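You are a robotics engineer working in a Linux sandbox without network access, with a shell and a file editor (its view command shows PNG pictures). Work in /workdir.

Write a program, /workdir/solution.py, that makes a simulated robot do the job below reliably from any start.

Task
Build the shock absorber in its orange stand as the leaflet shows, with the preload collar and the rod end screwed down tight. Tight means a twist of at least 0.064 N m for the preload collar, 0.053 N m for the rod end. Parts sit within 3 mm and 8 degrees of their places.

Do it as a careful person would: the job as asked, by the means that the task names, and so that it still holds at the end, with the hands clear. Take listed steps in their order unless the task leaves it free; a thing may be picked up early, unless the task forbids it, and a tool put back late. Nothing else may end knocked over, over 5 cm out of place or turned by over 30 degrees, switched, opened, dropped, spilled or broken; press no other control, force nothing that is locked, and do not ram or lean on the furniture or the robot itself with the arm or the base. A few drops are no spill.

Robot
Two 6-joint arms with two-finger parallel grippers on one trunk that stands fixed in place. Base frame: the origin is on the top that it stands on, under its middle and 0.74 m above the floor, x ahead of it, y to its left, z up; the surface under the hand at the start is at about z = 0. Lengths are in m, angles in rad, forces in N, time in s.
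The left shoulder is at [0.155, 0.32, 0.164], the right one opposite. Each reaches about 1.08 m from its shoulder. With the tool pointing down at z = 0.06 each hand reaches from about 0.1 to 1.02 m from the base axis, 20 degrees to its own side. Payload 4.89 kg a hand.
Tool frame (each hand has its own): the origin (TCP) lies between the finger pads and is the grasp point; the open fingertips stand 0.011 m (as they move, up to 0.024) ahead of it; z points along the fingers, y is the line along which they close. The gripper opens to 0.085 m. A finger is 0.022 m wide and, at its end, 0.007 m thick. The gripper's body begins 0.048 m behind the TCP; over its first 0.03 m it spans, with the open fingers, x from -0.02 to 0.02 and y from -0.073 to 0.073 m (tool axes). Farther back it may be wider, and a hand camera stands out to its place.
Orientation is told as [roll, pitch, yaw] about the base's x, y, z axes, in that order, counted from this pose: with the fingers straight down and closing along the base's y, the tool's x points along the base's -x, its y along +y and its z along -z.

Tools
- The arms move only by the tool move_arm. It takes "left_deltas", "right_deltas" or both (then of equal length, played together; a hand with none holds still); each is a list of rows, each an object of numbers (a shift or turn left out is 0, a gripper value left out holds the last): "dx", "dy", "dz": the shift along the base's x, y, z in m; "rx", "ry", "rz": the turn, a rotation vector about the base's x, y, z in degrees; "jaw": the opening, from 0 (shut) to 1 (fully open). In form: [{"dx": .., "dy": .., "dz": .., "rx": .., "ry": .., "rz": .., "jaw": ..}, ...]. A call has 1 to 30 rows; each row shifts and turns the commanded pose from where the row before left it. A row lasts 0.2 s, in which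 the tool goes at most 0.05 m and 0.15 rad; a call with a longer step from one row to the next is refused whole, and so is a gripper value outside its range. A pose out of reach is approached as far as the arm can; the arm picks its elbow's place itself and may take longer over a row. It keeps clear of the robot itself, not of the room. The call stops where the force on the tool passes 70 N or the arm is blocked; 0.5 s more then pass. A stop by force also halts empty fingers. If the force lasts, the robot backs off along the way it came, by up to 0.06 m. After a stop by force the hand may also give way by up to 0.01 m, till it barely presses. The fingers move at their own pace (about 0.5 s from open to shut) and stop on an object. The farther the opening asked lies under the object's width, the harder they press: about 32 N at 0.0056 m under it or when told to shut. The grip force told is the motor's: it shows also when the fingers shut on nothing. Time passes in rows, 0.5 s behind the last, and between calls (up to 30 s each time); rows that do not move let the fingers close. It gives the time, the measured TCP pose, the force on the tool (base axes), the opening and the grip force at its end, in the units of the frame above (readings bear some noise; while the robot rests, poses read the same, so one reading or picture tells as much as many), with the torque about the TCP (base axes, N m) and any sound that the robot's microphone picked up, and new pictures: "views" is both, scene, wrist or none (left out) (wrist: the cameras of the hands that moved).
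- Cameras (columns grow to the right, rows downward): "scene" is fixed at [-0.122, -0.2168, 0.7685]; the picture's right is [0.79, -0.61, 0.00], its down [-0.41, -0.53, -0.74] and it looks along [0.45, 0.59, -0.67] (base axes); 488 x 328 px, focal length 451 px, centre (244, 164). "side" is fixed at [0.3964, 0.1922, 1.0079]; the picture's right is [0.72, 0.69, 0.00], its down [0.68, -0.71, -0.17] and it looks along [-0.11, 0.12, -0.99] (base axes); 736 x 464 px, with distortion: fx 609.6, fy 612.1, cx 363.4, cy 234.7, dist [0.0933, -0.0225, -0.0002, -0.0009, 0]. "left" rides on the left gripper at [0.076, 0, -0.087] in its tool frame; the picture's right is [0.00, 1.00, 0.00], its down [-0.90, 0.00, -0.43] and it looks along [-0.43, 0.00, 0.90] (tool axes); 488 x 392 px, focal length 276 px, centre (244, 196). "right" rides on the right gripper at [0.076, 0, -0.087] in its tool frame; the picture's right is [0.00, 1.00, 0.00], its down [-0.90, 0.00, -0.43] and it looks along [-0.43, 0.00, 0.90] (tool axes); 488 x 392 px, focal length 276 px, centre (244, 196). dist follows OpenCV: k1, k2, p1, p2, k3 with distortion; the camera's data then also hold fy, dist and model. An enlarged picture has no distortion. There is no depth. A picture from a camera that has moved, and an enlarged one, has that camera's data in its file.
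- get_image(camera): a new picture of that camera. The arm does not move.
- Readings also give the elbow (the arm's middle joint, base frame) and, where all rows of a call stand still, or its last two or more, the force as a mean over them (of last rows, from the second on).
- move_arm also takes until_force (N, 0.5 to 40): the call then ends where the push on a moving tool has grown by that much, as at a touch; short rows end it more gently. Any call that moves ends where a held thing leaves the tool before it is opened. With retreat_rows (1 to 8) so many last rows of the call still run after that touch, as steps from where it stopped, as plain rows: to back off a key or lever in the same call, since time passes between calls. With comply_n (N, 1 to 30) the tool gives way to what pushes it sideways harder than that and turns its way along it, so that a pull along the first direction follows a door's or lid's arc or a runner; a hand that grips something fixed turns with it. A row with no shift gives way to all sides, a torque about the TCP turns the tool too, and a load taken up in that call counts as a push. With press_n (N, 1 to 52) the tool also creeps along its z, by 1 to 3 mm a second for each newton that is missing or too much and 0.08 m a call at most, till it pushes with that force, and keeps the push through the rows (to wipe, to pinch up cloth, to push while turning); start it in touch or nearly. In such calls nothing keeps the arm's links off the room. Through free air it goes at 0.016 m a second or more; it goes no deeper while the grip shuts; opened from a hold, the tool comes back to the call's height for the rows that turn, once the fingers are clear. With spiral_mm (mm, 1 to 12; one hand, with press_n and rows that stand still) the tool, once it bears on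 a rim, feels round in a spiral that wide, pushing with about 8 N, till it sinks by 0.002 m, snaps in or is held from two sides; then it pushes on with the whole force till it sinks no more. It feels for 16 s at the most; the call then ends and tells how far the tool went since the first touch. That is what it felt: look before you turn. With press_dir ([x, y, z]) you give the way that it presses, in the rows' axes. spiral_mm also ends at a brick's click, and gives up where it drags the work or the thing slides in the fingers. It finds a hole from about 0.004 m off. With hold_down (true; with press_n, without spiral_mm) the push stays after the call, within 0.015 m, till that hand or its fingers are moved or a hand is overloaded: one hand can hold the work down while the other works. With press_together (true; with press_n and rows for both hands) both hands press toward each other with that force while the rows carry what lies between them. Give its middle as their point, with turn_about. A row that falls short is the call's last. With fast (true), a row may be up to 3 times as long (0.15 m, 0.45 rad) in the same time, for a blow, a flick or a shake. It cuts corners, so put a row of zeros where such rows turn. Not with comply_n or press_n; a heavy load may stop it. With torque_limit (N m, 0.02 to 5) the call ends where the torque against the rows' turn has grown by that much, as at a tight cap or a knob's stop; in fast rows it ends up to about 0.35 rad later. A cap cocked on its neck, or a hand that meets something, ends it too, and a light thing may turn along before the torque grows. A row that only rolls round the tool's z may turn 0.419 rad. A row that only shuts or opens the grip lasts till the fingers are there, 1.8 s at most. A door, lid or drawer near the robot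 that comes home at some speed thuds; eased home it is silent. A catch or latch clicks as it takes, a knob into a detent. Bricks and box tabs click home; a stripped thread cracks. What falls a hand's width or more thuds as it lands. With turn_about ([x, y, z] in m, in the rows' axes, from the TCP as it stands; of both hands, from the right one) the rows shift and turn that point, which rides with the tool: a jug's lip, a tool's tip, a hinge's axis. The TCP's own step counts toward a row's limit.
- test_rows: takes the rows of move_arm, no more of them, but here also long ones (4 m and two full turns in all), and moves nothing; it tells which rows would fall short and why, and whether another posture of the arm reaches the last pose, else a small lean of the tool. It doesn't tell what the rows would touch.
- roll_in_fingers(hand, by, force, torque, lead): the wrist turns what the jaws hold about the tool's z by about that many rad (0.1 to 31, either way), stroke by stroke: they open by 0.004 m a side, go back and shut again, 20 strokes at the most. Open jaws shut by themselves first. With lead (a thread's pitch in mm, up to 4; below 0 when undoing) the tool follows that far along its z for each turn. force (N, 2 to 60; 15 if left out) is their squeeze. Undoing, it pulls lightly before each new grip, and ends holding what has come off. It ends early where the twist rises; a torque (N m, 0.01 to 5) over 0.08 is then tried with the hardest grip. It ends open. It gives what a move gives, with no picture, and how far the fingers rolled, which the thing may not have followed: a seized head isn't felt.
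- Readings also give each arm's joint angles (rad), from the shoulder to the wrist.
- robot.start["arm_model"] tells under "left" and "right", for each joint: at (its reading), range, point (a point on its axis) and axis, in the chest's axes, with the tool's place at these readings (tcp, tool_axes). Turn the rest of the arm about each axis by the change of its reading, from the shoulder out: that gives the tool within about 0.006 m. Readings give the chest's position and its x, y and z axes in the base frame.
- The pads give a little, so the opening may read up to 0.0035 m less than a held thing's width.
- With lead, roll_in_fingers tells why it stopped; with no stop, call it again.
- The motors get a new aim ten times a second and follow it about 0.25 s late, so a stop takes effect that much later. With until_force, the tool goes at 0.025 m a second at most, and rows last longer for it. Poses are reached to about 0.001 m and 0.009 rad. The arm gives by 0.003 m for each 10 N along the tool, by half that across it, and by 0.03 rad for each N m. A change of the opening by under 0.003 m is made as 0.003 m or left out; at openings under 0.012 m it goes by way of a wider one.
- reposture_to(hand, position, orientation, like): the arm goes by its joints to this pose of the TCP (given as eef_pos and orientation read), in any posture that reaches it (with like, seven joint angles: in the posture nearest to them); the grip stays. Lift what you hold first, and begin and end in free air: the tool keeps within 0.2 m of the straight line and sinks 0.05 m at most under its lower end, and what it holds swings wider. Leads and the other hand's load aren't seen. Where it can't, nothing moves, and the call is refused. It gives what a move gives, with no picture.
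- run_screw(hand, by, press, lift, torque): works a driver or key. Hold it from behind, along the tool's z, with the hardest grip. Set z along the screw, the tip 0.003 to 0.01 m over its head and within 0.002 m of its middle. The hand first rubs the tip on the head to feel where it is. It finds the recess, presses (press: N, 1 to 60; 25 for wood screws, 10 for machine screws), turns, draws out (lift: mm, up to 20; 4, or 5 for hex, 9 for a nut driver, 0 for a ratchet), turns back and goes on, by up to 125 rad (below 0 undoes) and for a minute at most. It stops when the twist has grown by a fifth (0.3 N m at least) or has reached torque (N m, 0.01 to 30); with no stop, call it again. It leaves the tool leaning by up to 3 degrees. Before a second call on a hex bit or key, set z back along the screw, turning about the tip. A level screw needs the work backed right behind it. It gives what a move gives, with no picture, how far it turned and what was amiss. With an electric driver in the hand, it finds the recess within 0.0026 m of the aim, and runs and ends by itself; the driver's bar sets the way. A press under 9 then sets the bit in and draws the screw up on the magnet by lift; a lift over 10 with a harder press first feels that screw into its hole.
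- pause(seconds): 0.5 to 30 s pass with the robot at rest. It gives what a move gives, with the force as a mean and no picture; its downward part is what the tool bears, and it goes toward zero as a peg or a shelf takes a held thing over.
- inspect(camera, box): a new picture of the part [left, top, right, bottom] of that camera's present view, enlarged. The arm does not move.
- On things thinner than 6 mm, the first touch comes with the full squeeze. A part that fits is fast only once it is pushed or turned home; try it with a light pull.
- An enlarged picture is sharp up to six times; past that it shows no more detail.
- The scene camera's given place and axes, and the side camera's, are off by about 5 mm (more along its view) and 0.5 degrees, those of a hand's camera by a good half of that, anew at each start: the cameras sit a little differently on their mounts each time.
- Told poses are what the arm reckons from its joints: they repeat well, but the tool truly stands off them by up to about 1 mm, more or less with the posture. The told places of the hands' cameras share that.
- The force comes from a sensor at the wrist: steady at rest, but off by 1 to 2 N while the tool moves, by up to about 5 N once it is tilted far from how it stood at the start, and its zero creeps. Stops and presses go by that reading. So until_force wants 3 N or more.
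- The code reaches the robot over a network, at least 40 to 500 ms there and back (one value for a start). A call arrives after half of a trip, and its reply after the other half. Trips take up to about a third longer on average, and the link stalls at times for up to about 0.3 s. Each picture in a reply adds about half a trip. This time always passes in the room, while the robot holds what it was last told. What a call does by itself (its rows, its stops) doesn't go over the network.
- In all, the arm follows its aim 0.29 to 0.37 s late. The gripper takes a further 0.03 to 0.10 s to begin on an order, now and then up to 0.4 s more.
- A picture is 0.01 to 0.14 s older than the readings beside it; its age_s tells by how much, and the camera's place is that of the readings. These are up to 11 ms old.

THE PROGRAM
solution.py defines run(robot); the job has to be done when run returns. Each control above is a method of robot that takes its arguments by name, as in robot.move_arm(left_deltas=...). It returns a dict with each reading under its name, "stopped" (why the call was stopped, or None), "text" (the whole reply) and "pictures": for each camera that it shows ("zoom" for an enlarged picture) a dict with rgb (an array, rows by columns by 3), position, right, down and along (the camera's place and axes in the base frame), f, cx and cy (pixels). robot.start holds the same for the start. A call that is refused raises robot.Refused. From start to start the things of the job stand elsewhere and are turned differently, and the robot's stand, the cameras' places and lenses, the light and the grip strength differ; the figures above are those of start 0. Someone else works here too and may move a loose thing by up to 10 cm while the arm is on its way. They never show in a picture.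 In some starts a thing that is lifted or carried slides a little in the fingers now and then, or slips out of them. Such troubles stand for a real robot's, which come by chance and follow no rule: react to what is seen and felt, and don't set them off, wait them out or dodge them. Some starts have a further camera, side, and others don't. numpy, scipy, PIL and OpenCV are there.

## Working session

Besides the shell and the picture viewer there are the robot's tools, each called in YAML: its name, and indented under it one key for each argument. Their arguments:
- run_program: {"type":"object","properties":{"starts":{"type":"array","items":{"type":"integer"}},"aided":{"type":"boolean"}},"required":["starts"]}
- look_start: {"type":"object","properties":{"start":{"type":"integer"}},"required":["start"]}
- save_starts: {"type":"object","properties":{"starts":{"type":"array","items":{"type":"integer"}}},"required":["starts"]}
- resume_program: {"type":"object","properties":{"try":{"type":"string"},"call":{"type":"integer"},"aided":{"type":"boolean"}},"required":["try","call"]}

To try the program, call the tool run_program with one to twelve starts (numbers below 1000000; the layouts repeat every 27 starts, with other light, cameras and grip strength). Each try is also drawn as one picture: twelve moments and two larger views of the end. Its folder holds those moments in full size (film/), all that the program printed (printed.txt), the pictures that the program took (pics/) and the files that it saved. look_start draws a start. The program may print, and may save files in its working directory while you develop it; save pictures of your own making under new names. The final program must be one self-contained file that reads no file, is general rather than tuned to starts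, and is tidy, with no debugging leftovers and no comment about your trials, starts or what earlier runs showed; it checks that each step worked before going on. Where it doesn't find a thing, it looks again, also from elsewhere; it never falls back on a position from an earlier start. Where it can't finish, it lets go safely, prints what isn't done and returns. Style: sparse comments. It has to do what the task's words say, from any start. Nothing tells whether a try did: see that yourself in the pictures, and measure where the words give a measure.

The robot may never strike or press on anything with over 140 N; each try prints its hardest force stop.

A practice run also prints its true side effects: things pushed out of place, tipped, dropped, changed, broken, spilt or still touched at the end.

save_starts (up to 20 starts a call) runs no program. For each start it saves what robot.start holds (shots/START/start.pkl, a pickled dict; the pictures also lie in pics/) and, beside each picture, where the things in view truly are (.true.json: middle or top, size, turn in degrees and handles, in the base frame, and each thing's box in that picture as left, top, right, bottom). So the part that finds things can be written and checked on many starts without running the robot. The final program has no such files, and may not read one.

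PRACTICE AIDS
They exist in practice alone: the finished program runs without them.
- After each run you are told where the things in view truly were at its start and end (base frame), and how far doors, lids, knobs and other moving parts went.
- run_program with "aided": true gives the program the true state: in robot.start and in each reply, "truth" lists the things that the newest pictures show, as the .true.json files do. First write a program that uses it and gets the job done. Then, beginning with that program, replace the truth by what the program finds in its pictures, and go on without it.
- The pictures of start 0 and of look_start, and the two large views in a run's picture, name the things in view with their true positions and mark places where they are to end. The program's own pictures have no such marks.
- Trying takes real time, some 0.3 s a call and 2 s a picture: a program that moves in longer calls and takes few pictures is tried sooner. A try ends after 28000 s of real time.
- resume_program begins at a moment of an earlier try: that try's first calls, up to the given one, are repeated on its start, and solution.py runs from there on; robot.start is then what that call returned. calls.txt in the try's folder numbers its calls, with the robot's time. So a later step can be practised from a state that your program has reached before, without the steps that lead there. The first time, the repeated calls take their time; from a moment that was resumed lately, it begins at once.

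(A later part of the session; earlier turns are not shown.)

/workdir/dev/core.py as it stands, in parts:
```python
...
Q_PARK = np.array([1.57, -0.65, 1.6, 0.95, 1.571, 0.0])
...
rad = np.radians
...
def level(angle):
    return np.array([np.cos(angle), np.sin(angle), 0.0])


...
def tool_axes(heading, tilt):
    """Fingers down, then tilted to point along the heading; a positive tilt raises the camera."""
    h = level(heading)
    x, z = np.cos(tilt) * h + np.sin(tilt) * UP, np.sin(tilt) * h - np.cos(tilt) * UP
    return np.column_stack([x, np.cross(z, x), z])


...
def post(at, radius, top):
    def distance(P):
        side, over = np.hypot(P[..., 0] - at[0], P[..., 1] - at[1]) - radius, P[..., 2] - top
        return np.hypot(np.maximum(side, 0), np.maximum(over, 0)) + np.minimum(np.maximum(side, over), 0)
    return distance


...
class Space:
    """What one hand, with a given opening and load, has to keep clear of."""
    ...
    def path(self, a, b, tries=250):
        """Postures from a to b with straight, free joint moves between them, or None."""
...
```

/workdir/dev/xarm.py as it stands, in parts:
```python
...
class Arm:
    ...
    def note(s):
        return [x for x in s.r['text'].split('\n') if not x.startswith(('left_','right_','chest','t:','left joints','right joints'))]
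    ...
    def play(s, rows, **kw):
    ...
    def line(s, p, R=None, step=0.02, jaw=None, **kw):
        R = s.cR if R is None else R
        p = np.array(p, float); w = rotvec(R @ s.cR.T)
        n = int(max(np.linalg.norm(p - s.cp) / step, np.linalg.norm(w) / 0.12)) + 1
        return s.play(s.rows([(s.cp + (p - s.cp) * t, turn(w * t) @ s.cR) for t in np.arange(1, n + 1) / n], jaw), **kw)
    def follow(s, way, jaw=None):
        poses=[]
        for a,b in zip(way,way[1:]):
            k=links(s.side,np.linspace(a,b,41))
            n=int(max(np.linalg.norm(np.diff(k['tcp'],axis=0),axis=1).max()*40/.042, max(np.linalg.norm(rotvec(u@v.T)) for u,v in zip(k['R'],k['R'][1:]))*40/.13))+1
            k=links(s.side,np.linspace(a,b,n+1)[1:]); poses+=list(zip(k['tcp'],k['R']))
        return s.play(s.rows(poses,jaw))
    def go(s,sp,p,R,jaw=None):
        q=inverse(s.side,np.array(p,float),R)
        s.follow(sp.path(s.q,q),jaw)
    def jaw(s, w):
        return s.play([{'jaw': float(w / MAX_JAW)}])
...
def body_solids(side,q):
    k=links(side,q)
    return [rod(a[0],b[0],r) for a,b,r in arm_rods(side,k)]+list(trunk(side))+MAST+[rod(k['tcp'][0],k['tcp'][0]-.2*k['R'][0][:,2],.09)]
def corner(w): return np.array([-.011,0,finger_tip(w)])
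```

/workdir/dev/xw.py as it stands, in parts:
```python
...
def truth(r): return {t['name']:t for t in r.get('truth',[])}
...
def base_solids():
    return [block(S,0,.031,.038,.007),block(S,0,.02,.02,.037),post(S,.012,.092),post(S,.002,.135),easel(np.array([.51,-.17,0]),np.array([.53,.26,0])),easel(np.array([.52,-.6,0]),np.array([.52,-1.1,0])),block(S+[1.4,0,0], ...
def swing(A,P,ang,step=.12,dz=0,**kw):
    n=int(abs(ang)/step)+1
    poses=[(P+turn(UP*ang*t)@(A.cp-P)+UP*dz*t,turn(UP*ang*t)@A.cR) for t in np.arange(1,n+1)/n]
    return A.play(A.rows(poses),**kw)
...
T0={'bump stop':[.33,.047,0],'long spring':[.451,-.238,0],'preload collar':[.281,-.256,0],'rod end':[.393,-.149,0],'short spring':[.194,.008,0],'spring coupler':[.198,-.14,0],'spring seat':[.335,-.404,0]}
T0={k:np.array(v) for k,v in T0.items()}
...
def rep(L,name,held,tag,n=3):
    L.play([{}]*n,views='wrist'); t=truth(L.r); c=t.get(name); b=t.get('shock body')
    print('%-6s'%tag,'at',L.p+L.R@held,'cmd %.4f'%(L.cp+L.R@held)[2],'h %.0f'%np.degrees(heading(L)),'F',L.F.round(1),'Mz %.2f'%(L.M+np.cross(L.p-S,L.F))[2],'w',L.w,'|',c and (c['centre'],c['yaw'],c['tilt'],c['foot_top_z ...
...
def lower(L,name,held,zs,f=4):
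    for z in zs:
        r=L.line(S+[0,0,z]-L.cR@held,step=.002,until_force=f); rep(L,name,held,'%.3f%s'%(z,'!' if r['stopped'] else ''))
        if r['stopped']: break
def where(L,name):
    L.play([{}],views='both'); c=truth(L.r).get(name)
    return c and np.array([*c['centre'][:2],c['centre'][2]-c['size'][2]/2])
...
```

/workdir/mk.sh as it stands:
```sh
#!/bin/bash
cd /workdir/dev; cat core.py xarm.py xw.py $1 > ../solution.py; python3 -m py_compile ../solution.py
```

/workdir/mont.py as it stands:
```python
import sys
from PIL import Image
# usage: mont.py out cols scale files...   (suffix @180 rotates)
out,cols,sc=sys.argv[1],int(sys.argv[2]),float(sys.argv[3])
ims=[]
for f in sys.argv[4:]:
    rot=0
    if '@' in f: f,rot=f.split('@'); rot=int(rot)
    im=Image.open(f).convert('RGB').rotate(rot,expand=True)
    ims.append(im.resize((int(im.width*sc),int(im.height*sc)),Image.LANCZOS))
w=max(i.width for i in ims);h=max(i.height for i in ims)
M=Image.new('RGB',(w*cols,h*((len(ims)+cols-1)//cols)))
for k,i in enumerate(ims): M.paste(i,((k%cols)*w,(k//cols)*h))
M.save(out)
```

View /workdir/start0/pics/000_scene.png

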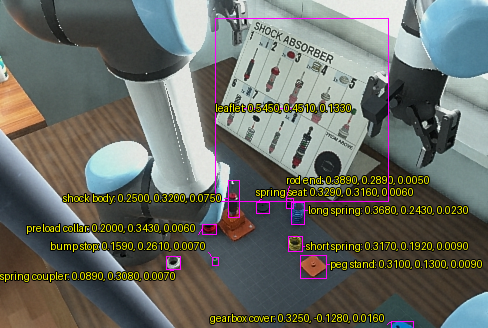

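View /workdir/start0/pics/000_right.png

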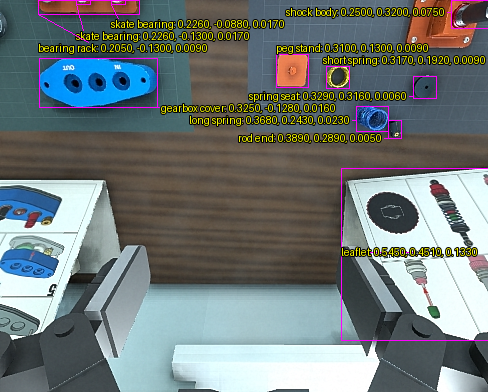

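```bash
cd /workdir; ls runs/003_start0 runs/003_start0/pics runs/004_start18 runs/005_start18; cat runs/021_start18/printed.txt | tail -40; cat runs/016_start18/printed.txt | tail -30
```

```text
runs/003_start0:
a0.png
a1.png
a2.png
a3.png
a4.png
a5.png
b0.png
b1.png
b2.png
b3.png
b4.png
calls.txt
film
film.png
pics
printed.txt
solution.py

runs/003_start0/pics:
000_left.json
000_left.png
000_right.json
000_right.png
000_scene.json
000_scene.png
000_side.json
000_side.png
001_zoom.json
001_zoom.png
002_zoom.json
002_zoom.png
003_zoom.json
003_zoom.png
004_zoom.json
004_zoom.png
005_zoom.json
005_zoom.png
006_zoom.json
006_zoom.png
007_left.json
007_left.png
008_zoom.json
008_zoom.png
009_left.json
009_left.png
011_zoom.json
011_zoom.png
012_zoom.json
012_zoom.png

runs/004_start18:
calls.txt
film
film.png
h0.pkl
h0.png
h1.pkl
h1.png
h2.pkl
h2.png
h3.pkl
h3.png
h4.pkl
h4.png
h5.pkl
h5.png
h6.pkl
h6.png
h7.pkl
h7.png
l0.pkl
l0.png
l1.pkl
l1.png
pics
printed.txt
solution.py

runs/005_start18:
bump_s_6.pkl
bump_s_6.png
bumpstop_t_6.pkl
bumpstop_t_6.png
calls.txt
collar_s_6.pkl
collar_s_6.png
coupler_s.pkl
coupler_s.png
coupler_s_6.pkl
coupler_s_6.png
film
film.png
long_s_5.pkl
long_s_5.png
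longspring_t_6.pkl
longspring_t_6.png
peg_s_5.pkl
peg_s_5.png
pegstand_t_6.pkl
pegstand_t_6.png
pics
preloadcollar_t_6.pkl
preloadcollar_t_6.png
printed.txt
rodend_s.pkl
rodend_s.png
short_s_6.pkl
short_s_6.png
shortspring_t_6.pkl
shortspring_t_6.png
solution.py
springcoupler_t_6.pkl
springcoupler_t_6.png
stand_a_1.8.pkl
stand_a_1.8.png
stand_t_3.pkl
stand_t_3.png
stand_t_6.pkl
stand_t_6.png
stand_z125.pkl
stand_z125.png
stand_z30.pkl
stand_z30.png
stand_z55.pkl
stand_z55.png
stand_z90.pkl
stand_z90.png
0.006182084231777024
[ 0.393  -0.149  -0.0085]
grip   at [ 0.3865 -0.1372  0.0057] cmd 0.0057 h 119 F [ 0.6 -0.3  0.2] Mz 0.03 w 0.0115 | ([0.394, -0.149, 0.006], 29.0, 95, [-0.001, 0.012]) body ([0.3, -0.13, 0.075], -91.0, 0) 
over   at [ 0.3    -0.1298  0.14  ] cmd 0.1400 h -0 F [ 0.  -0.4 -0.8] Mz -0.07 w 0.0115 | ([0.302, -0.13, 0.153], -90.0, 0, [0.14, 0.167]) body ([0.3, -0.13, 0.075], -91.0, 0) 
over   at [ 0.3001 -0.1303  0.1398] cmd 0.1400 h -0 F [-0.6 -0.6 -0.7] Mz -0.11 w 0.0115 | ([0.3, -0.13, 0.153], -90.0, 0, [0.14, 0.167]) body ([0.3, -0.13, 0.075], -91.0, 0) 
0.134  at [ 0.3    -0.1302  0.1346] cmd 0.1340 h -0 F [-0.1 -0.4 -1. ] Mz -0.08 w 0.0115 | ([0.3, -0.13, 0.148], -90.0, 0, [0.134, 0.162]) body ([0.3, -0.13, 0.075], -91.0, 0) 
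0.120! at [ 0.3002 -0.1302  0.1318] cmd 0.1318 h -0 F [-0.5 -0.5 -0.1] Mz -0.13 w 0.0115 | ([0.3, -0.13, 0.145], -90.0, 0, [0.132, 0.159]) body ([0.3, -0.13, 0.075], -91.0, 0) 
open   at [ 0.3003 -0.1302  0.1318] cmd 0.1318 h -0 F [-0.6 -0.6 -0.4] Mz -0.09 w 0.0207 | ([0.3, -0.13, 0.145], -90.0, 0, [0.132, 0.159]) body ([0.3, -0.13, 0.075], -91.0, 0) 
away   at [ 0.3354 -0.1299  0.1674] cmd 0.1672 h -0 F [-0.1 -0.3 -1.4] Mz -0.10 w 0.0207 | ([0.3, -0.13, 0.145], -90.0, 0, [0.132, 0.159]) body ([0.3, -0.13, 0.075], -91.0, 0) 
[0.932 0.269 1.632 1.902 1.567 2.505]
down   at [ 0.2997 -0.1293  0.15  ] cmd 0.1500 h -90 F [0.8 0.3 0.2] Mz 0.01 w 0.0207 | ([0.3, -0.13, 0.145], -90.0, 0, [0.132, 0.159]) body ([0.3, -0.13, 0.075], -91.0, 0) 
0 h 90 M 0.02 0.01 Fz 0.06 w 0.0067 90.0 [0.131, 0.159] -92.0 
1 h 90 M 0.0 -0.01 Fz 0.42 w 0.0067 -90.0 [0.131, 0.158] -92.0 
2 h 90 M 0.01 0.0 Fz 0.26 w 0.0067 90.0 [0.131, 0.158] -92.0 
3 h 90 M 0.02 0.01 Fz 0.35 w 0.0067 -90.0 [0.13, 0.157] -92.0 
4 h 90 M 0.01 0.0 Fz -0.47 w 0.0067 90.0 [0.13, 0.157] -92.0 
5 h 90 M -0.01 -0.01 Fz 0.36 w 0.0067 -90.0 [0.13, 0.157] -92.0 
6 h 90 M 0.01 0.01 Fz 0.29 w 0.0067 90.0 [0.129, 0.156] -92.0 
7 h 90 M 0.0 0.0 Fz -0.47 w 0.0067 -90.0 [0.129, 0.156] -92.0 
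8 h 90 M 0.01 0.0 Fz 0.06 w 0.0067 90.0 [0.129, 0.156] -92.0 
9 h 90 M -0.01 -0.01 Fz -0.54 w 0.0067 -90.0 [0.128, 0.155] -92.0 
10 h 90 M 0.01 0.01 Fz -0.13 w 0.0067 90.0 [0.128, 0.155] -92.0 
(11, 0) h -110 M 0.0 0.01 Fz 0.47 w 0.0067 70.0 [0.128, 0.155] -92.0 
(11, 1) h -130 M 0.02 0.01 Fz 0.02 w 0.0067 50.0 [0.128, 0.155] -92.0 
(11, 2) h -150 M 0.01 0.0 Fz 0.49 w 0.0067 30.0 [0.128, 0.155] -92.0 
(11, 3) h -170 M 0.0 0.0 Fz 0.02 w 0.0067 10.0 [0.128, 0.155] -93.0 
(11, 4) h 170 M 0.02 0.01 Fz 0.0 w 0.0067 -10.0 [0.128, 0.155] -93.0 
(11, 5) h 150 M 0.02 0.01 Fz 0.12 w 0.0067 -30.0 [0.128, 0.155] -93.0 
(11, 6) h 130 M 0.02 0.01 Fz 0.69 w 0.0067 -50.0 [0.128, 0.155] -93.0 
(11, 7) h 110 M 0.03 0.01 Fz -0.09 w 0.0067 -70.0 [0.128, 0.155] -93.0 
(11, 8) h 90 M 0.01 0.01 Fz 0.34 w 0.0067 -90.0 [0.128, 0.155] -93.0 
(12, 0) h -110 M 0.05 0.03 Fz 0.79 w 0.0067 -109.0 [0.128, 0.155] -93.0 
(12, 1) h -130 M 0.05 0.01 Fz -0.42 w 0.0067 -129.0 [0.128, 0.155] -93.0 
(12, 2) h -150 M 0.08 0.04 Fz 0.12 w 0.0067 -149.0 [0.127, 0.155] -93.0 
(12, 3) h -170 M 0.09 0.04 Fz -0.45 w 0.0067 -169.0 [0.127, 0.154] -93.0 
(12, 4) h 170 M 0.11 0.05 Fz 0.68 w 0.0067 171.0 [0.127, 0.154] -93.0 
(12, 5) h 150 M 0.14 0.08 Fz 0.14 w 0.0067 151.0 [0.127, 0.154] -93.0 
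(12, 6) h 130 M 0.17 0.11 Fz 0.22 w 0.0067 131.0 [0.127, 0.154] -93.0 
(12, 7) h 110 M 0.18 0.11 Fz 0.15 w 0.0067 112.0 [0.127, 0.154] -93.0 
(12, 8) h 90 M 0.21 0.12 Fz 0.81 w 0.007 92.0 [0.127, 0.154] -94.0 
-0.005080912850077578
[ 0.393  -0.149  -0.0085]
held [-0.0036 -0.      0.0272] [-0.6412  0.0039 -0.7674]
grip   at [ 0.3865 -0.1371  0.0057] cmd 0.0050 h 119 F [ 0.3 -0.6 -0.2] Mz -0.03 w 0.0115 | ([0.394, -0.149, 0.005], 30.0, 95, [-0.001, 0.012]) body ([0.3, -0.13, 0.075], -91.0, 0) 
lift   at [ 0.3868 -0.1375  0.0547] cmd 0.0550 h 119 F [-0.2 -0.4 -1. ] Mz -0.11 w 0.0115 | ([0.394, -0.149, 0.055], 30.0, 95, [0.048, 0.061]) body ([0.3, -0.13, 0.075], -91.0, 0) 
[ 0.0021 -0.0039  1.    ]
over   at [ 0.3    -0.1297  0.1403] cmd 0.1400 h -0 F [ 0.8 -0.3 -0.4] Mz -0.08 w 0.0115 | ([0.302, -0.13, 0.154], -89.0, 1, [0.14, 0.168]) body ([0.3, -0.13, 0.075], -91.0, 0) 
0.134  at [ 0.3    -0.1297  0.1341] cmd 0.1340 h -0 F [ 0.2 -0.6 -0.9] Mz -0.11 w 0.0115 | ([0.302, -0.13, 0.148], -89.0, 1, [0.134, 0.161]) body ([0.3, -0.13, 0.075], -91.0, 0) 
0.120! at [ 0.3002 -0.13    0.1317] cmd 0.1317 h -0 F [-0.5 -0.6  0.1] Mz -0.09 w 0.0115 | ([0.301, -0.13, 0.145], -89.0, 1, [0.132, 0.159]) body ([0.301, -0.13, 0.075], -91.0, 1) 
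turn   at [ 0.3001 -0.1302  0.1317] cmd 0.1316 h -45 F [-0.1 -0.2 -0.4] Mz -0.02 w 0.0115 | ([0.301, -0.131, 0.145], -134.0, 1, [0.132, 0.159]) body ([0.3, -0.13, 0.075], -92.0, 1) 
STOP t 423.1 p [ 0.3108 -0.1466  0.1504] F [ 0.1 -0.7 -0.5] M [0.09 0.18 0.  ] w 0.0115 g 21.8  ['left hand out of reach, approached as far as the arm can: row 1 (row 1: joint 6 at its end (1 is at the shoulder); short by 0.001 m and 0.07 rad)']
turn   at [ 0.2976 -0.1314  0.1318] cmd 0.1319 h -46 F [ 0.1 -0.7 -0.2] Mz 0.00 w 0.0115 | ([0.299, -0.132, 0.145], -136.0, 1, [0.132, 0.159]) body ([0.3, -0.131, 0.075], -92.0, 1) 
STOP t 425.3 p [ 0.3103 -0.1474  0.1502] F [ 0.4  0.  -0.3] M [0.02 0.16 0.05] w 0.0115 g 22.1  ['left hand out of reach, approached as far as the arm can: row 1 (row 1: joint 6 at its end (1 is at the shoulder); short by 0.001 m and 0.105 rad)']
turn   at [ 0.2973 -0.132   0.1317] cmd 0.1317 h -47 F [ 0.4 -0.3 -0.2] Mz 0.02 w 0.0115 | ([0.298, -0.133, 0.145], -137.0, 2, [0.132, 0.159]) body ([0.299, -0.131, 0.075], -92.0, 2) 
STOP t 427.4 p [ 0.3093 -0.1479  0.1503] F [0.3 0.2 0.1] M [-0.03  0.12  0.02] w 0.0115 g 21.7  ['left hand out of reach, approached as far as the arm can: row 1 (row 1: joint 6 at its end (1 is at the shoulder); short by 0.001 m and 0.105 rad)']
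turn   at [ 0.2964 -0.1323  0.1318] cmd 0.1317 h -47 F [0.5 0.1 0.3] Mz 0.03 w 0.0115 | ([0.297, -0.133, 0.145], -138.0, 2, [0.132, 0.159]) body ([0.299, -0.131, 0.075], -91.0, 2) 
open   at [ 0.2965 -0.1323  0.1317] cmd 0.1317 h -47 F [ 0.5 -0.1 -0. ] Mz 0.01 w 0.0207 | ([0.3, -0.13, 0.145], -138.0, 0, [0.132, 0.159]) body ([0.3, -0.13, 0.075], -91.0, 0) 
away   at [ 0.3165 -0.1575  0.17  ] cmd 0.1701 h -47 F [ 0.4  0.3 -0.4] Mz 0.07 w 0.0207 | ([0.3, -0.13, 0.145], -138.0, 0, [0.132, 0.159]) body ([0.3, -0.13, 0.075], -91.0, 0) 
```

```bash
cd /workdir; python3 mont.py m.png 3 1 runs/003_start0/a?.png; python3 mont.py m2.png 3 1 runs/003_start0/b?.png
```

```text
(no output)
```

View /workdir/m.png

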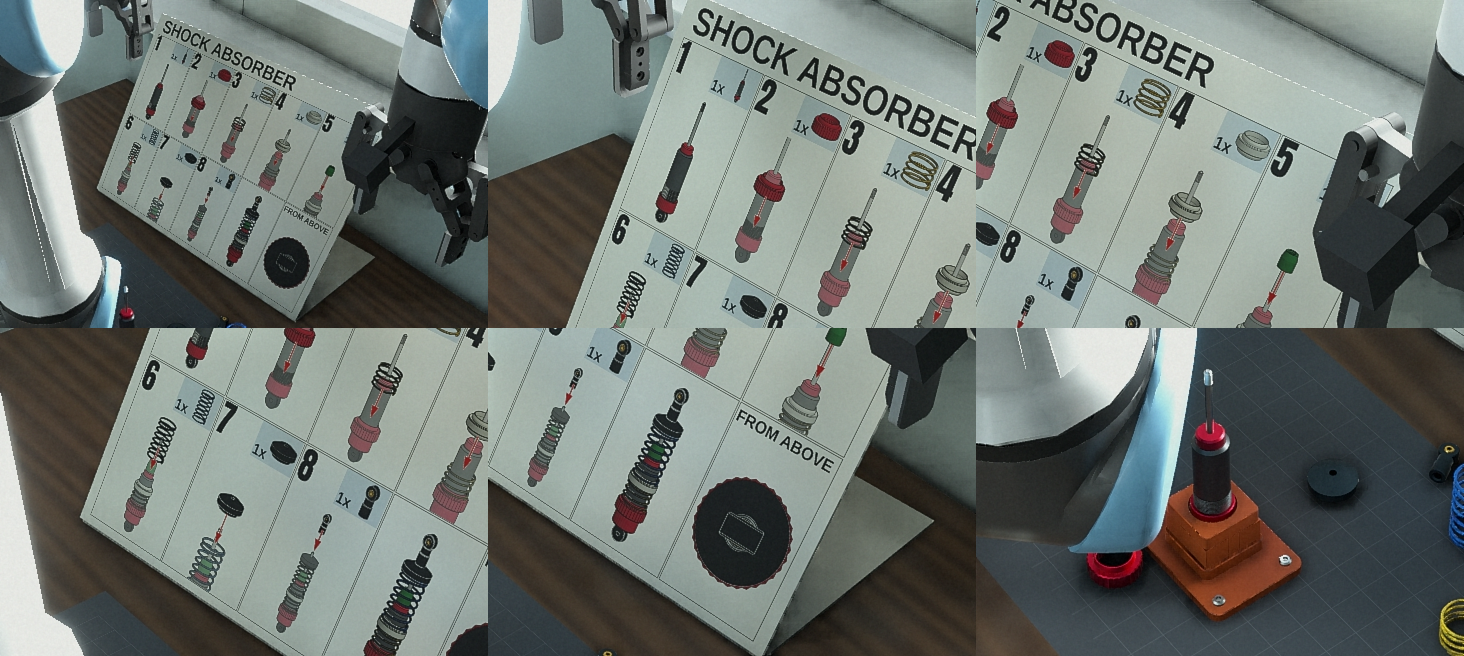

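```bash
cd /workdir; for r in 015 017 018 019 020; do echo == $r; cut -c1-200 runs/${r}_start18/printed.txt | tail -24; done; tail -5 runs/021_start18/calls.txt | cut -c1-200
```

```text
== 015
a [0.0084]
b [-0.0191]
c [-0.008]
d None
e [-0.004]
f [0.0027]
g [-0.0083]
h [-0.0083]
i [-0.0083]
j [-0.0083]
== 017
[-0.17  0.28  0.02] 613.7
turn   at [ 0.2997 -0.1301  0.1458] cmd 0.1460 h 42 F [ 0.4 -0.1  0.4] Mz 0.02 w 0.0067 | ([0.301, -0.129, 0.142], -138.0, 0, [0.128, 0.155]) body ([0.3, -0.13, 0.075], -92.0, 0) 
[-0.06  0.23  0.02]
open   at [ 0.2998 -0.13    0.1458] cmd 0.1460 h 42 F [ 0.9  0.4 -0.1] Mz -0.00 w 0.0218 | ([0.3, -0.13, 0.142], -138.0, 0, [0.128, 0.155]) body ([0.3, -0.13, 0.075], -92.0, 0) 
[-0.02  0.15  0.  ]
shut   at [ 0.3    -0.1299  0.1453] cmd 0.1460 h -138 F [0.3 0.2 0.2] Mz -0.01 w 0.0067 | ([0.3, -0.13, 0.142], -138.0, 0, [0.128, 0.155]) body ([0.3, -0.13, 0.075], -92.0, 0) 
[-0.19  0.31  0.  ] 631.1
turn   at [ 0.2994 -0.1303  0.1449] cmd 0.1456 h 42 F [-0.2 -0.2  0.1] Mz 0.01 w 0.0067 | ([0.3, -0.13, 0.141], 42.0, 0, [0.128, 0.155]) body ([0.3, -0.13, 0.075], -92.0, 0) 
[-0.17  0.31  0.01]
open   at [ 0.3002 -0.1297  0.1449] cmd 0.1456 h 42 F [ 1.   1.  -0.1] Mz 0.00 w 0.0218 | ([0.3, -0.13, 0.141], 42.0, 0, [0.128, 0.155]) body ([0.3, -0.13, 0.075], -92.0, 0) 
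[-0.15  0.14  0.  ]
shut   at [ 0.3002 -0.1298  0.1457] cmd 0.1456 h -138 F [ 1.   0.2 -0.2] Mz -0.00 w 0.0067 | ([0.3, -0.13, 0.141], 42.0, 0, [0.128, 0.155]) body ([0.3, -0.13, 0.075], -92.0, 0) 
[-0.09  0.19  0.09] 650.5
turn   at [ 0.3    -0.1301  0.1454] cmd 0.1452 h 42 F [-1.1 -0.3  2.8] Mz 0.04 w 0.0067 | ([0.301, -0.13, 0.141], -138.0, 0, [0.127, 0.155]) body ([0.3, -0.13, 0.075], -93.0, 0) 
[-0.12  0.15  0.04]
open   at [ 0.3002 -0.13    0.1446] cmd 0.1452 h 42 F [ 0.8  0.6 -0.2] Mz 0.00 w 0.0218 | ([0.3, -0.13, 0.141], -137.0, 0, [0.127, 0.154]) body ([0.3, -0.13, 0.075], -92.0, 0) 
[-0.1   0.18  0.  ]
shut   at [ 0.3005 -0.1299  0.1451] cmd 0.1452 h -138 F [0.8 0.2 0.5] Mz 0.02 w 0.0067 | ([0.3, -0.13, 0.141], -137.0, 0, [0.128, 0.155]) body ([0.3, -0.13, 0.075], -92.0, 0) 
[ 0.    0.15 -0.01] 664.3
turn   at [ 0.3003 -0.1301  0.145 ] cmd 0.1450 h -167 F [ 0.3  0.3 -0.1] Mz 0.00 w 0.0067 | ([0.3, -0.13, 0.141], -166.0, 0, [0.127, 0.154]) body ([0.3, -0.13, 0.075], -88.0, 0) 
[-0.01  0.13  0.  ]
open   at [ 0.3003 -0.1301  0.145 ] cmd 0.1450 h -167 F [ 0.5  0.2 -0.1] Mz -0.00 w 0.0218 | ([0.3, -0.13, 0.141], -166.0, 0, [0.127, 0.154]) body ([0.3, -0.13, 0.075], -88.0, 0) 
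[0.01 0.1  0.  ]
up     at [ 0.3002 -0.1301  0.1648] cmd 0.1650 h -167 F [0.5 0.5 0.1] Mz -0.02 w 0.0218 | ([0.3, -0.13, 0.141], -166.0, 0, [0.127, 0.154]) body ([0.3, -0.13, 0.075], -88.0, 0) 
== 018
8 h 58 M 0.05 0.02 Fz 0.07 w 0.0067 -122.0 [0.128, 0.155] -93.0 (-43.0, [0.115, 0.128]) 
9 h 52 M 0.08 0.04 Fz -0.41 w 0.0067 -128.0 [0.128, 0.155] -93.0 (-44.0, [0.115, 0.128]) 
10 h 46 M 0.05 0.03 Fz 0.03 w 0.0067 -133.0 [0.128, 0.155] -93.0 (-44.0, [0.115, 0.128]) 
11 h 40 M 0.06 0.03 Fz 0.43 w 0.0067 -140.0 [0.128, 0.155] -93.0 (-44.0, [0.115, 0.128]) 
12 h 34 M 0.08 0.04 Fz 0.05 w 0.0067 -145.0 [0.128, 0.155] -93.0 (-45.0, [0.115, 0.128]) 
13 h 28 M 0.08 0.04 Fz 0.06 w 0.0067 -151.0 [0.127, 0.155] -93.0 (-45.0, [0.115, 0.128]) 
14 h 22 M 0.08 0.05 Fz 0.73 w 0.0067 -157.0 [0.127, 0.155] -93.0 (-46.0, [0.115, 0.128]) 
15 h 16 M 0.09 0.04 Fz 0.76 w 0.0067 -163.0 [0.127, 0.155] -93.0 (-46.0, [0.115, 0.128]) 
16 h 10 M 0.1 0.05 Fz 0.28 w 0.0067 -169.0 [0.127, 0.155] -93.0 (-47.0, [0.115, 0.128]) 
17 h 4 M 0.1 0.06 Fz 0.58 w 0.0067 -175.0 [0.127, 0.155] -93.0 (-47.0, [0.115, 0.128]) 
18 h -2 M 0.11 0.06 Fz 0.32 w 0.0067 179.0 [0.127, 0.155] -93.0 (-48.0, [0.115, 0.128]) 
19 h -8 M 0.12 0.06 Fz 0.1 w 0.0067 173.0 [0.127, 0.154] -93.0 (-48.0, [0.115, 0.128]) 
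20 h -14 M 0.13 0.05 Fz 0.64 w 0.0067 167.0 [0.127, 0.155] -93.0 (-49.0, [0.115, 0.128]) 
21 h -20 M 0.14 0.07 Fz 0.56 w 0.0067 161.0 [0.127, 0.155] -93.0 (-49.0, [0.115, 0.128]) 
22 h -26 M 0.13 0.07 Fz -0.18 w 0.0067 155.0 [0.127, 0.155] -93.0 (-50.0, [0.115, 0.128]) 
23 h -32 M 0.15 0.09 Fz -0.11 w 0.0067 149.0 [0.127, 0.154] -93.0 (-50.0, [0.115, 0.128]) 
back h -28 M 0.01 0.01 Fz 0.23 w 0.0067 153.0 [0.127, 0.154] -90.0 (-47.0, [0.115, 0.128]) 
back h -24 M -0.08 -0.03 Fz 0.13 w 0.0067 156.0 [0.127, 0.154] -87.0 (-44.0, [0.115, 0.128]) 
back h -20 M -0.11 -0.05 Fz -0.32 w 0.0067 159.0 [0.127, 0.154] -87.0 (-44.0, [0.115, 0.128]) 
back h -16 M -0.12 -0.05 Fz -0.16 w 0.0067 163.0 [0.127, 0.155] -87.0 (-43.0, [0.115, 0.128]) 
back h -12 M -0.11 -0.06 Fz 0.78 w 0.0067 167.0 [0.127, 0.155] -87.0 (-43.0, [0.115, 0.128]) 
back h -8 M -0.12 -0.06 Fz 0.13 w 0.0067 171.0 [0.127, 0.154] -87.0 (-42.0, [0.115, 0.128]) 
back h -5 M -0.1 -0.04 Fz 0.66 w 0.0067 175.0 [0.127, 0.155] -87.0 (-42.0, [0.115, 0.128]) 
back h -0 M -0.1 -0.05 Fz 0.26 w 0.0067 179.0 [0.127, 0.155] -87.0 (-41.0, [0.115, 0.128]) 
== 019
(14, 3) h 100 M -0.01 -0.01 Fz -0.38 w 0.0 29.0 [-0.002, 0.011] -90.0 
(14, 4) h 80 M 0.0 0.0 Fz -0.2 w 0.0 29.0 [-0.002, 0.011] -90.0 
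(14, 5) h 60 M 0.0 0.0 Fz -0.2 w 0.0 29.0 [-0.002, 0.011] -90.0 
(14, 6) h 40 M 0.01 0.0 Fz -0.52 w 0.0 29.0 [-0.002, 0.011] -90.0 
(14, 7) h 20 M 0.0 0.0 Fz 0.07 w 0.0 29.0 [-0.002, 0.011] -90.0 
(14, 8) h 0 M 0.0 0.0 Fz -0.51 w 0.0 29.0 [-0.002, 0.011] -90.0 
(15, 0) h 160 M -0.01 -0.01 Fz -0.13 w 0.0 29.0 [-0.002, 0.011] -90.0 
(15, 1) h 140 M 0.0 -0.01 Fz 0.04 w 0.0 29.0 [-0.002, 0.011] -90.0 
(15, 2) h 120 M 0.0 0.0 Fz 0.1 w 0.0 29.0 [-0.002, 0.011] -90.0 
(15, 3) h 100 M -0.01 -0.01 Fz 0.21 w 0.0 29.0 [-0.002, 0.011] -90.0 
(15, 4) h 80 M 0.0 0.0 Fz 0.28 w 0.0 29.0 [-0.002, 0.011] -90.0 
(15, 5) h 60 M 0.01 0.01 Fz -0.06 w 0.0 29.0 [-0.002, 0.011] -90.0 
(15, 6) h 40 M 0.0 -0.01 Fz -0.34 w 0.0 29.0 [-0.002, 0.011] -90.0 
(15, 7) h 20 M 0.0 0.0 Fz -0.22 w 0.0 29.0 [-0.002, 0.011] -90.0 
(15, 8) h 0 M 0.0 -0.01 Fz -0.21 w 0.0 29.0 [-0.002, 0.011] -90.0 
(16, 0) h 160 M 0.0 0.01 Fz 0.45 w 0.0 29.0 [-0.002, 0.011] -90.0 
(16, 1) h 140 M 0.0 0.01 Fz -0.79 w 0.0 29.0 [-0.002, 0.011] -90.0 
(16, 2) h 120 M 0.0 0.0 Fz 0.1 w 0.0 29.0 [-0.002, 0.011] -90.0 
(16, 3) h 100 M 0.0 0.0 Fz -0.51 w 0.0 29.0 [-0.002, 0.011] -90.0 
(16, 4) h 80 M -0.01 0.0 Fz 0.15 w 0.0 29.0 [-0.002, 0.011] -90.0 
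(16, 5) h 60 M 0.0 0.0 Fz -0.67 w 0.0 29.0 [-0.002, 0.011] -90.0 
(16, 6) h 40 M 0.0 0.0 Fz -0.18 w 0.0 29.0 [-0.002, 0.011] -90.0 
(16, 7) h 20 M 0.02 0.01 Fz -0.16 w 0.0 29.0 [-0.002, 0.011] -90.0 
(16, 8) h 0 M 0.0 0.0 Fz 0.02 w 0.0 29.0 [-0.002, 0.011] -90.0 
== 020
(12, 3) h 100 M 0.01 0.01 Fz -0.06 w 0.0133 178.0 [0.128, 0.155] -93.0 
(12, 4) h 81 M 0.22 0.22 Fz 0.18 w 0.0126 177.0 [0.128, 0.155] -94.0 
(12, 5) h 60 M 0.11 0.11 Fz 0.05 w 0.0137 177.0 [0.128, 0.155] -93.0 
(12, 6) h 40 M 0.0 -0.01 Fz -0.41 w 0.0129 179.0 [0.128, 0.155] -92.0 
(12, 7) h 20 M 0.02 0.01 Fz -0.01 w 0.0067 -160.0 [0.128, 0.155] -93.0 
(12, 8) h -0 M 0.07 0.05 Fz 0.31 w 0.0067 -180.0 [0.128, 0.155] -93.0 
(13, 0) h 160 M 0.28 0.27 Fz -0.06 w 0.0096 176.0 [0.128, 0.155] -95.0 
(13, 1) h 140 M 0.22 0.21 Fz -0.39 w 0.0126 177.0 [0.128, 0.155] -94.0 
(13, 2) h 121 M 0.13 0.11 Fz 0.13 w 0.0137 177.0 [0.128, 0.155] -94.0 
(13, 3) h 100 M 0.01 0.01 Fz -0.11 w 0.0133 178.0 [0.128, 0.155] -93.0 
(13, 4) h 80 M 0.21 0.2 Fz 0.66 w 0.0126 177.0 [0.128, 0.155] -94.0 
(13, 5) h 60 M 0.12 0.11 Fz -0.36 w 0.0137 177.0 [0.128, 0.155] -93.0 
(13, 6) h 40 M 0.01 0.0 Fz -0.15 w 0.0129 179.0 [0.128, 0.155] -92.0 
(13, 7) h 20 M 0.03 0.03 Fz 0.05 w 0.0067 -159.0 [0.128, 0.155] -93.0 
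(13, 8) h 0 M 0.07 0.06 Fz -0.14 w 0.0067 -179.0 [0.128, 0.155] -93.0 
(14, 0) h 161 M 0.28 0.26 Fz -0.44 w 0.0096 176.0 [0.128, 0.155] -95.0 
(14, 1) h 140 M 0.24 0.22 Fz -0.44 w 0.0126 176.0 [0.128, 0.155] -94.0 
(14, 2) h 120 M 0.13 0.12 Fz 0.07 w 0.0137 177.0 [0.128, 0.155] -94.0 
(14, 3) h 100 M 0.02 0.02 Fz 0.23 w 0.0133 178.0 [0.128, 0.155] -93.0 
(14, 4) h 81 M 0.22 0.22 Fz 0.47 w 0.0126 177.0 [0.128, 0.155] -94.0 
(14, 5) h 60 M 0.12 0.12 Fz -0.08 w 0.0137 177.0 [0.128, 0.155] -93.0 
(14, 6) h 40 M 0.0 -0.01 Fz -0.61 w 0.0129 179.0 [0.128, 0.155] -92.0 
(14, 7) h 20 M 0.01 0.01 Fz 0.24 w 0.0067 -160.0 [0.128, 0.155] -93.0 
(14, 8) h 0 M 0.06 0.05 Fz -0.53 w 0.0067 -179.0 [0.128, 0.155] -93.0 
337 581.3 s move_arm
338 582.8 s move_arm
339 583.9 s move_arm
340 584.9 s move_arm
341 587.2 s move_arm
```

```bash
cd /workdir; cut -c1-220 runs/020_start18/printed.txt | head -44; tail -32 runs/020_start18/solution.py; head -3 runs/020_start18/calls.txt
```

```text
0.007303615131608593
[ 0.393  -0.149  -0.0085]
grip   at [ 0.3864 -0.1372  0.0057] cmd 0.0056 h 119 F [-0.5 -0.3 -0.1] Mz -0.04 w 0.01 | ([0.394, -0.149, 0.005], 28.0, 94, [-0.001, 0.011]) body ([0.3, -0.13, 0.075], -90.0, 0) 
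over   at [ 0.2999 -0.1298  0.1397] cmd 0.1400 h -90 F [-0.3  0.5 -0.2] Mz -0.04 w 0.01 | ([0.301, -0.13, 0.154], -179.0, 1, [0.14, 0.167]) body ([0.3, -0.13, 0.075], -90.0, 0) 
over   at [ 0.301  -0.13    0.1397] cmd 0.1400 h -90 F [-0.3  0.5 -0.2] Mz -0.04 w 0.01 | ([0.301, -0.13, 0.154], -179.0, 1, [0.14, 0.167]) body ([0.3, -0.13, 0.075], -90.0, 0) 
0.134  at [ 0.2999 -0.1307  0.1346] cmd 0.1340 h -90 F [-0.3  0.4 -0.8] Mz -0.05 w 0.01 | ([0.3, -0.131, 0.148], -179.0, 1, [0.135, 0.162]) body ([0.3, -0.13, 0.075], -90.0, 0) 
0.120! at [ 0.3001 -0.1304  0.1317] cmd 0.1317 h -90 F [-0.6  0.4  0.5] Mz -0.05 w 0.01 | ([0.3, -0.131, 0.145], -179.0, 0, [0.132, 0.159]) body ([0.3, -0.13, 0.075], -90.0, 0) 
open   at [ 0.3001 -0.1304  0.1317] cmd 0.1317 h -90 F [-0.8  0.2  0.1] Mz -0.10 w 0.02 | ([0.3, -0.13, 0.145], -179.0, 0, [0.132, 0.159]) body ([0.3, -0.13, 0.075], -90.0, 0) 
STOP t 36.1 p [ 0.2993 -0.1875  0.1575] F [ 0.1  0.4 -0.1] M [-0.03  0.04  0.04] w 0.02 g 0.0  ['left hand out of reach, approached as far as the arm can: row 3 (row 3: joint 3 at its end (1 is at the shoulder); short by
away   at [ 0.3002 -0.1656  0.1509] cmd 0.1504 h -90 F [-0.2  0.3 -0.1] Mz -0.03 w 0.02 | ([0.3, -0.13, 0.145], -179.0, 0, [0.132, 0.159]) body ([0.3, -0.13, 0.075], -90.0, 0) 
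STOP t 38.3 p [ 0.298  -0.1864  0.165 ] F [-0.8 -0.1  0.1] M [-0.03  0.   -0.07] w 0.02 g 0.0  ['left hand out of reach, approached as far as the arm can: row 1 (row 1: joint 3 at its end (1 is at the shoulder); short by
[0.935 0.271 1.63  1.904 1.576 0.939]
down   at [ 0.3002 -0.13    0.1506] cmd 0.1500 h -180 F [ 0.   0.1 -0.2] Mz 0.00 w 0.0233 | ([0.3, -0.13, 0.145], -179.0, 0, [0.132, 0.159]) body ([0.3, -0.13, 0.075], -90.0, 0) 
0 h 0 M 0.0 0.0 Fz -0.35 w 0.0067 1.0 [0.131, 0.159] -92.0 
1 h 0 M -0.01 0.0 Fz -0.02 w 0.0067 -180.0 [0.131, 0.158] -92.0 
2 h 0 M 0.0 -0.01 Fz 0.29 w 0.0067 0.0 [0.131, 0.158] -92.0 
3 h -0 M 0.01 0.01 Fz 2.86 w 0.0067 -180.0 [0.13, 0.158] -92.0 
4 h 0 M 0.01 0.01 Fz -0.61 w 0.0067 0.0 [0.13, 0.157] -92.0 
5 h 0 M 0.0 0.0 Fz -0.26 w 0.0067 -180.0 [0.13, 0.157] -91.0 
6 h 0 M -0.01 -0.01 Fz 0.24 w 0.0067 0.0 [0.129, 0.156] -92.0 
7 h 0 M 0.0 0.01 Fz 0.65 w 0.0067 -180.0 [0.129, 0.156] -92.0 
8 h 0 M 0.01 0.0 Fz -0.32 w 0.0067 0.0 [0.129, 0.156] -92.0 
9 h 0 M 0.0 0.0 Fz -0.1 w 0.0067 -179.0 [0.128, 0.156] -91.0 
10 h -0 M 0.0 0.0 Fz -0.77 w 0.0067 0.0 [0.128, 0.155] -92.0 
(11, 0) h 160 M 0.0 -0.01 Fz 0.51 w 0.0067 -20.0 [0.128, 0.155] -92.0 
(11, 1) h 140 M 0.0 0.0 Fz 0.51 w 0.0067 -40.0 [0.128, 0.155] -92.0 
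(11, 2) h 120 M 0.0 0.0 Fz -0.05 w 0.0067 -59.0 [0.128, 0.155] -92.0 
(11, 3) h 100 M 0.01 0.01 Fz 0.23 w 0.0067 -80.0 [0.128, 0.155] -92.0 
(11, 4) h 80 M -0.01 -0.02 Fz 0.44 w 0.0067 -99.0 [0.128, 0.155] -92.0 
(11, 5) h 60 M 0.0 0.0 Fz -0.1 w 0.0067 -120.0 [0.128, 0.155] -92.0 
(11, 6) h 40 M 0.0 0.0 Fz 0.2 w 0.0067 -140.0 [0.128, 0.155] -92.0 
(11, 7) h 20 M 0.01 0.01 Fz -0.53 w 0.0067 -159.0 [0.128, 0.155] -92.0 
(11, 8) h 0 M 0.07 0.07 Fz -0.32 w 0.0067 -179.0 [0.128, 0.155] -93.0 
(12, 0) h 161 M 0.28 0.26 Fz -0.12 w 0.0096 176.0 [0.128, 0.155] -95.0 
(12, 1) h 140 M 0.23 0.22 Fz 0.36 w 0.0126 177.0 [0.128, 0.155] -94.0 
(12, 2) h 120 M 0.12 0.11 Fz -0.3 w 0.0137 177.0 [0.128, 0.155] -94.0 
(12, 3) h 100 M 0.01 0.01 Fz -0.06 w 0.0133 178.0 [0.128, 0.155] -93.0 
(12, 4) h 81 M 0.22 0.22 Fz 0.18 w 0.0126 177.0 [0.128, 0.155] -94.0 
(12, 5) h 60 M 0.11 0.11 Fz 0.05 w 0.0137 177.0 [0.128, 0.155] -93.0 
(12, 6) h 40 M 0.0 -0.01 Fz -0.41 w 0.0129 179.0 [0.128, 0.155] -92.0 
(12, 7) h 20 M 0.02 0.01 Fz -0.01 w 0.0067 -160.0 [0.128, 0.155] -93.0 
(12, 8) h -0 M 0.07 0.05 Fz 0.31 w 0.0067 -180.0 [0.128, 0.155] -93.0 
(13, 0) h 160 M 0.28 0.27 Fz -0.06 w 0.0096 176.0 [0.128, 0.155] -95.0 
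(13, 1) h 140 M 0.22 0.21 Fz -0.39 w 0.0126 177.0 [0.128, 0.155] -94.0 
    d=level(rad(119)); P=T0[name]
    mouth=P+.0135*d+[0,0,.0057]
    R=tool_axes(rad(119),rad(33)); p=P+.008*d+[0,0,.001]-R@corner(.0096)
    room=sp.room_along([(p+z*UP,R) for z in (0,.01,.02,.03,.05)],tips=.001,hand=.001,floor=-.01); print(room); assert room>0
    L.go(sp,p+[0,0,.04],R,jaw=.02); print(where(L,name))
    L.line(p+[0,0,.006]); L.line(p,step=.002,until_force=4); L.play([{}]*2)
    held=L.R.T@(mouth-L.p)
    L.jaw(0); rep(L,name,held,'grip')
    L.line(L.cp+[0,0,.05]); assert L.w>.005
    R=tool_axes(rad(-90),rad(-62))
    L.go(sp,S+[0,0,.17]-R@held,R)
    L.line(S+[0,0,.14]-R@held,R); rep(L,name,held,'over')
    c=np.array(truth(L.r)[name]['centre']); held=held+L.R.T@((c-L.p-L.R@held)*[1,1,0]); L.line(S+[0,0,.14]-R@held,R); rep(L,name,held,'over')
    lower(L,name,held,(.134,.12))
    assert L.w>.005; L.jaw(.02); rep(L,name,held,'open')
    L.line(L.cp-.05*L.R[:,2]); rep(L,name,held,'away')
    held=np.array([0,0,.0236])
    sp=Space('left',.02,base_solids()+[post(S,.015,.13),post(S,.006,.16)],body_solids('right',Rr.q))
    R=tool_axes(rad(-180),0)
    L.line(L.cp+[0,0,.03])
    L.go(sp,S+[0,0,.18]-R@held,R,jaw=.022); print(L.q)
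    L.line(S+[0,0,.15]-R@held,R,step=.003,until_force=4); rep(L,name,held,'down')
    def r2(tag):
        m=L.M[2]; L.play([{}]*2,views='wrist'); t=truth(L.r); c=t[name]; b=t.get('shock body')
        print(tag,'h %.0f'%np.degrees(heading(L)),'M',m,L.M[2],'Fz',L.F[2],'w',L.w,c['yaw'],c['foot_top_z'],b and b['yaw'],L.note() or '')
    for k in range(15):
        L.jaw(0)
        if k<11: swing(L,S,rad(-180),step=.3,dz=-.00035); r2(k)
        else:
            for i in range(9): swing(L,S,rad(-20),step=.1,dz=-.00035/9); r2((k,i))
        L.jaw(.022)
        swing(L,S,rad(180),step=.4)
1 5.8 s move_arm
2 8.5 s move_arm
3 9.3 s move_arm
```

```bash
cd /workdir; cat > dev/e16.py <<'EOF'
HP=0
def run(robot):
    L,Rr=Arm(robot,'left'),Arm(robot,'right')
    if robot.start['t']<1: Rr.follow(Space('right',.085,base_solids(),body_solids('left',L.q)).path(Rr.q,Q_PARK))
    L.line(L.cp+[0,0,.03])
    name='rod end'
    sp=Space('left',.02,base_solids()+[post(S,.015,.13)],body_solids('right',Rr.q))
    d=level(rad(119)); P=T0[name]
    mouth=P+.0135*d+[0,0,.0057]
    R=tool_axes(rad(119),rad(50)); p=P+.005*d+[0,0,.001]-R@corner(.0096)
    L.go(sp,p+[0,0,.04],R,jaw=.02); print(where(L,name))
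    L.line(p+[0,0,.006]); L.line(p,step=.002,until_force=4); L.play([{}]*2)
    held=L.R.T@(mouth-L.p)
    L.jaw(0); rep(L,name,held,'grip')
    L.line(L.cp+[0,0,.05]); assert L.w>.005
    R=tool_axes(rad(HP),rad(-45))
    L.go(sp,S+[0,0,.17]-R@held,R)
    L.line(S+[0,0,.14]-R@held,R); rep(L,name,held,'over')
    c=np.array(truth(L.r)[name]['centre']); held=held+L.R.T@((c-L.p-L.R@held)*[1,1,0]); L.line(S+[0,0,.14]-R@held,R)
    lower(L,name,held,(.134,.12))
    assert L.w>.005; L.jaw(.02)
    L.line(L.cp-.05*L.R[:,2]); rep(L,name,held,'away')
    held=np.array([0,0,.0236])
    sp=Space('left',.02,base_solids()+[post(S,.015,.13),post(S,.006,.16)],body_solids('right',Rr.q))
    R=tool_axes(rad(HP-90 if HP<30 else HP-270),0)
    L.line(L.cp+[0,0,.03])
    L.go(sp,S+[0,0,.18]-R@held,R,jaw=.022)
    L.line(S+[0,0,.15]-R@held,R,step=.003,until_force=4)
    def r2(tag):
        m=L.M[2]; L.play([{}]*2,views='wrist'); t=truth(L.r); c=t[name]; b=t.get('shock body')
        print(tag,'M',m,L.M[2],'w',L.w,c['yaw'],c['foot_top_z'],b and b['yaw'],L.note() or '')
    for k in range(17):
        L.jaw(0)
        if k<11:
            swing(L,S,rad(-180),step=.3,dz=-.00035)
            if k in(0,3,9): r2(k)
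        else:
            for i in range(6):
                swing(L,S,rad(-30),step=.1,dz=-.00035/6); r2((k,i))
                if L.w>.008: return
        L.jaw(.022)
        swing(L,S,rad(180),step=.4)
EOF
./mk.sh e16.py
```

```text
(no output)
```

run_program:
  starts: [18]
  aided: true

```text
start 18: the program crashed; ended at 18 s after 10 calls; force stops 0; side effects: none; picture: runs/022_start18/film.png
truly, at the start (base frame, m): short spring middle [0.194, 0.008, 0.009], turned 167.0 degrees; spring coupler middle [0.198, -0.14, 0.007], turned -76.0 degrees; bump stop middle [0.33, 0.047, 0.007], turned -139.0 degrees; long spring middle [0.451, -0.238, 0.023], turned -110.0 degrees; spring seat middle [0.335, -0.404, 0.006], turned -38.0 degrees; preload collar middle [0.281, -0.256, 0.006], turned 68.0 degrees; rod end middle [0.393, -0.149, 0.005], turned 29.0 degrees; shock body middle [0.3, -0.13, 0.075], turned -90.0 degrees; leaflet middle [0.618, 0.044, 0.133], turned -93.0 degrees; gearbox cover middle [0.375, -0.578, 0.016], turned -87.0 degrees; peg stand middle [0.36, -0.32, 0.009], turned -90.0 degrees; skate bearing middle [0.276, -0.538, 0.017], turned -90.0 degrees; leaflet middle [0.619, -0.82, 0.133], turned -90.0 degrees
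truly, at the end (base frame, m): short spring middle [0.194, 0.008, 0.009], turned 167.0 degrees; spring coupler middle [0.198, -0.14, 0.007], turned -76.0 degrees; bump stop middle [0.33, 0.047, 0.007], turned -139.0 degrees; long spring middle [0.452, -0.239, 0.023], turned -110.0 degrees; spring seat middle [0.335, -0.404, 0.006], turned -38.0 degrees; preload collar middle [0.281, -0.256, 0.006], turned 68.0 degrees; rod end middle [0.392, -0.148, 0.005], turned 30.0 degrees; shock body middle [0.3, -0.13, 0.075], turned -90.0 degrees; peg stand middle [0.36, -0.32, 0.009], turned -90.0 degrees; leaflet middle [0.618, 0.044, 0.133], turned -93.0 degrees; skate bearing middle [0.276, -0.538, 0.017], turned -90.0 degrees; skate bearing middle [0.234, -0.538, 0.017], turned -90.0 degrees
[ 0.393  -0.149  -0.0085]
grip   at [ 0.3859 -0.1369  0.0067] cmd 0.0055 h 119 F [-0.8 -2.   5.5] Mz -0.35 w 0.0 | ([0.393, -0.147, 0.005], 29.0, 90, [-0.002, 0.011]) body ([0.3, -0.13, 0.075], -90.0, 0) 
STOP t 18.2 p [ 0.3958 -0.1546  0.0688] F [-1.   0.4 -1.2] M [ 0.07  0.01 -0.09] w 0.0 g 16.4 stopped in row 3 (left hand): the held thing left the tool; the commanded pose is now the measured one ['stopped in row 3 (left hand): the held thing left the tool; the commanded pose is now the measured one']
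Traceback (most recent call last):
  File "solution.py", line 442, in run
    L.line(L.cp+[0,0,.05]); assert L.w>.005
                                   ^^^^^^^^
AssertionError
```

```bash
cd /workdir; sed -e 's/rad(50)); p=P+.005\*d/rad(33)); p=P+.008*d/' -e 's/rad(HP),rad(-45)/rad(HP),rad(-62)/' dev/e16.py > dev/e17.py; ./mk.sh e17.py
```

```text
(no output)
```

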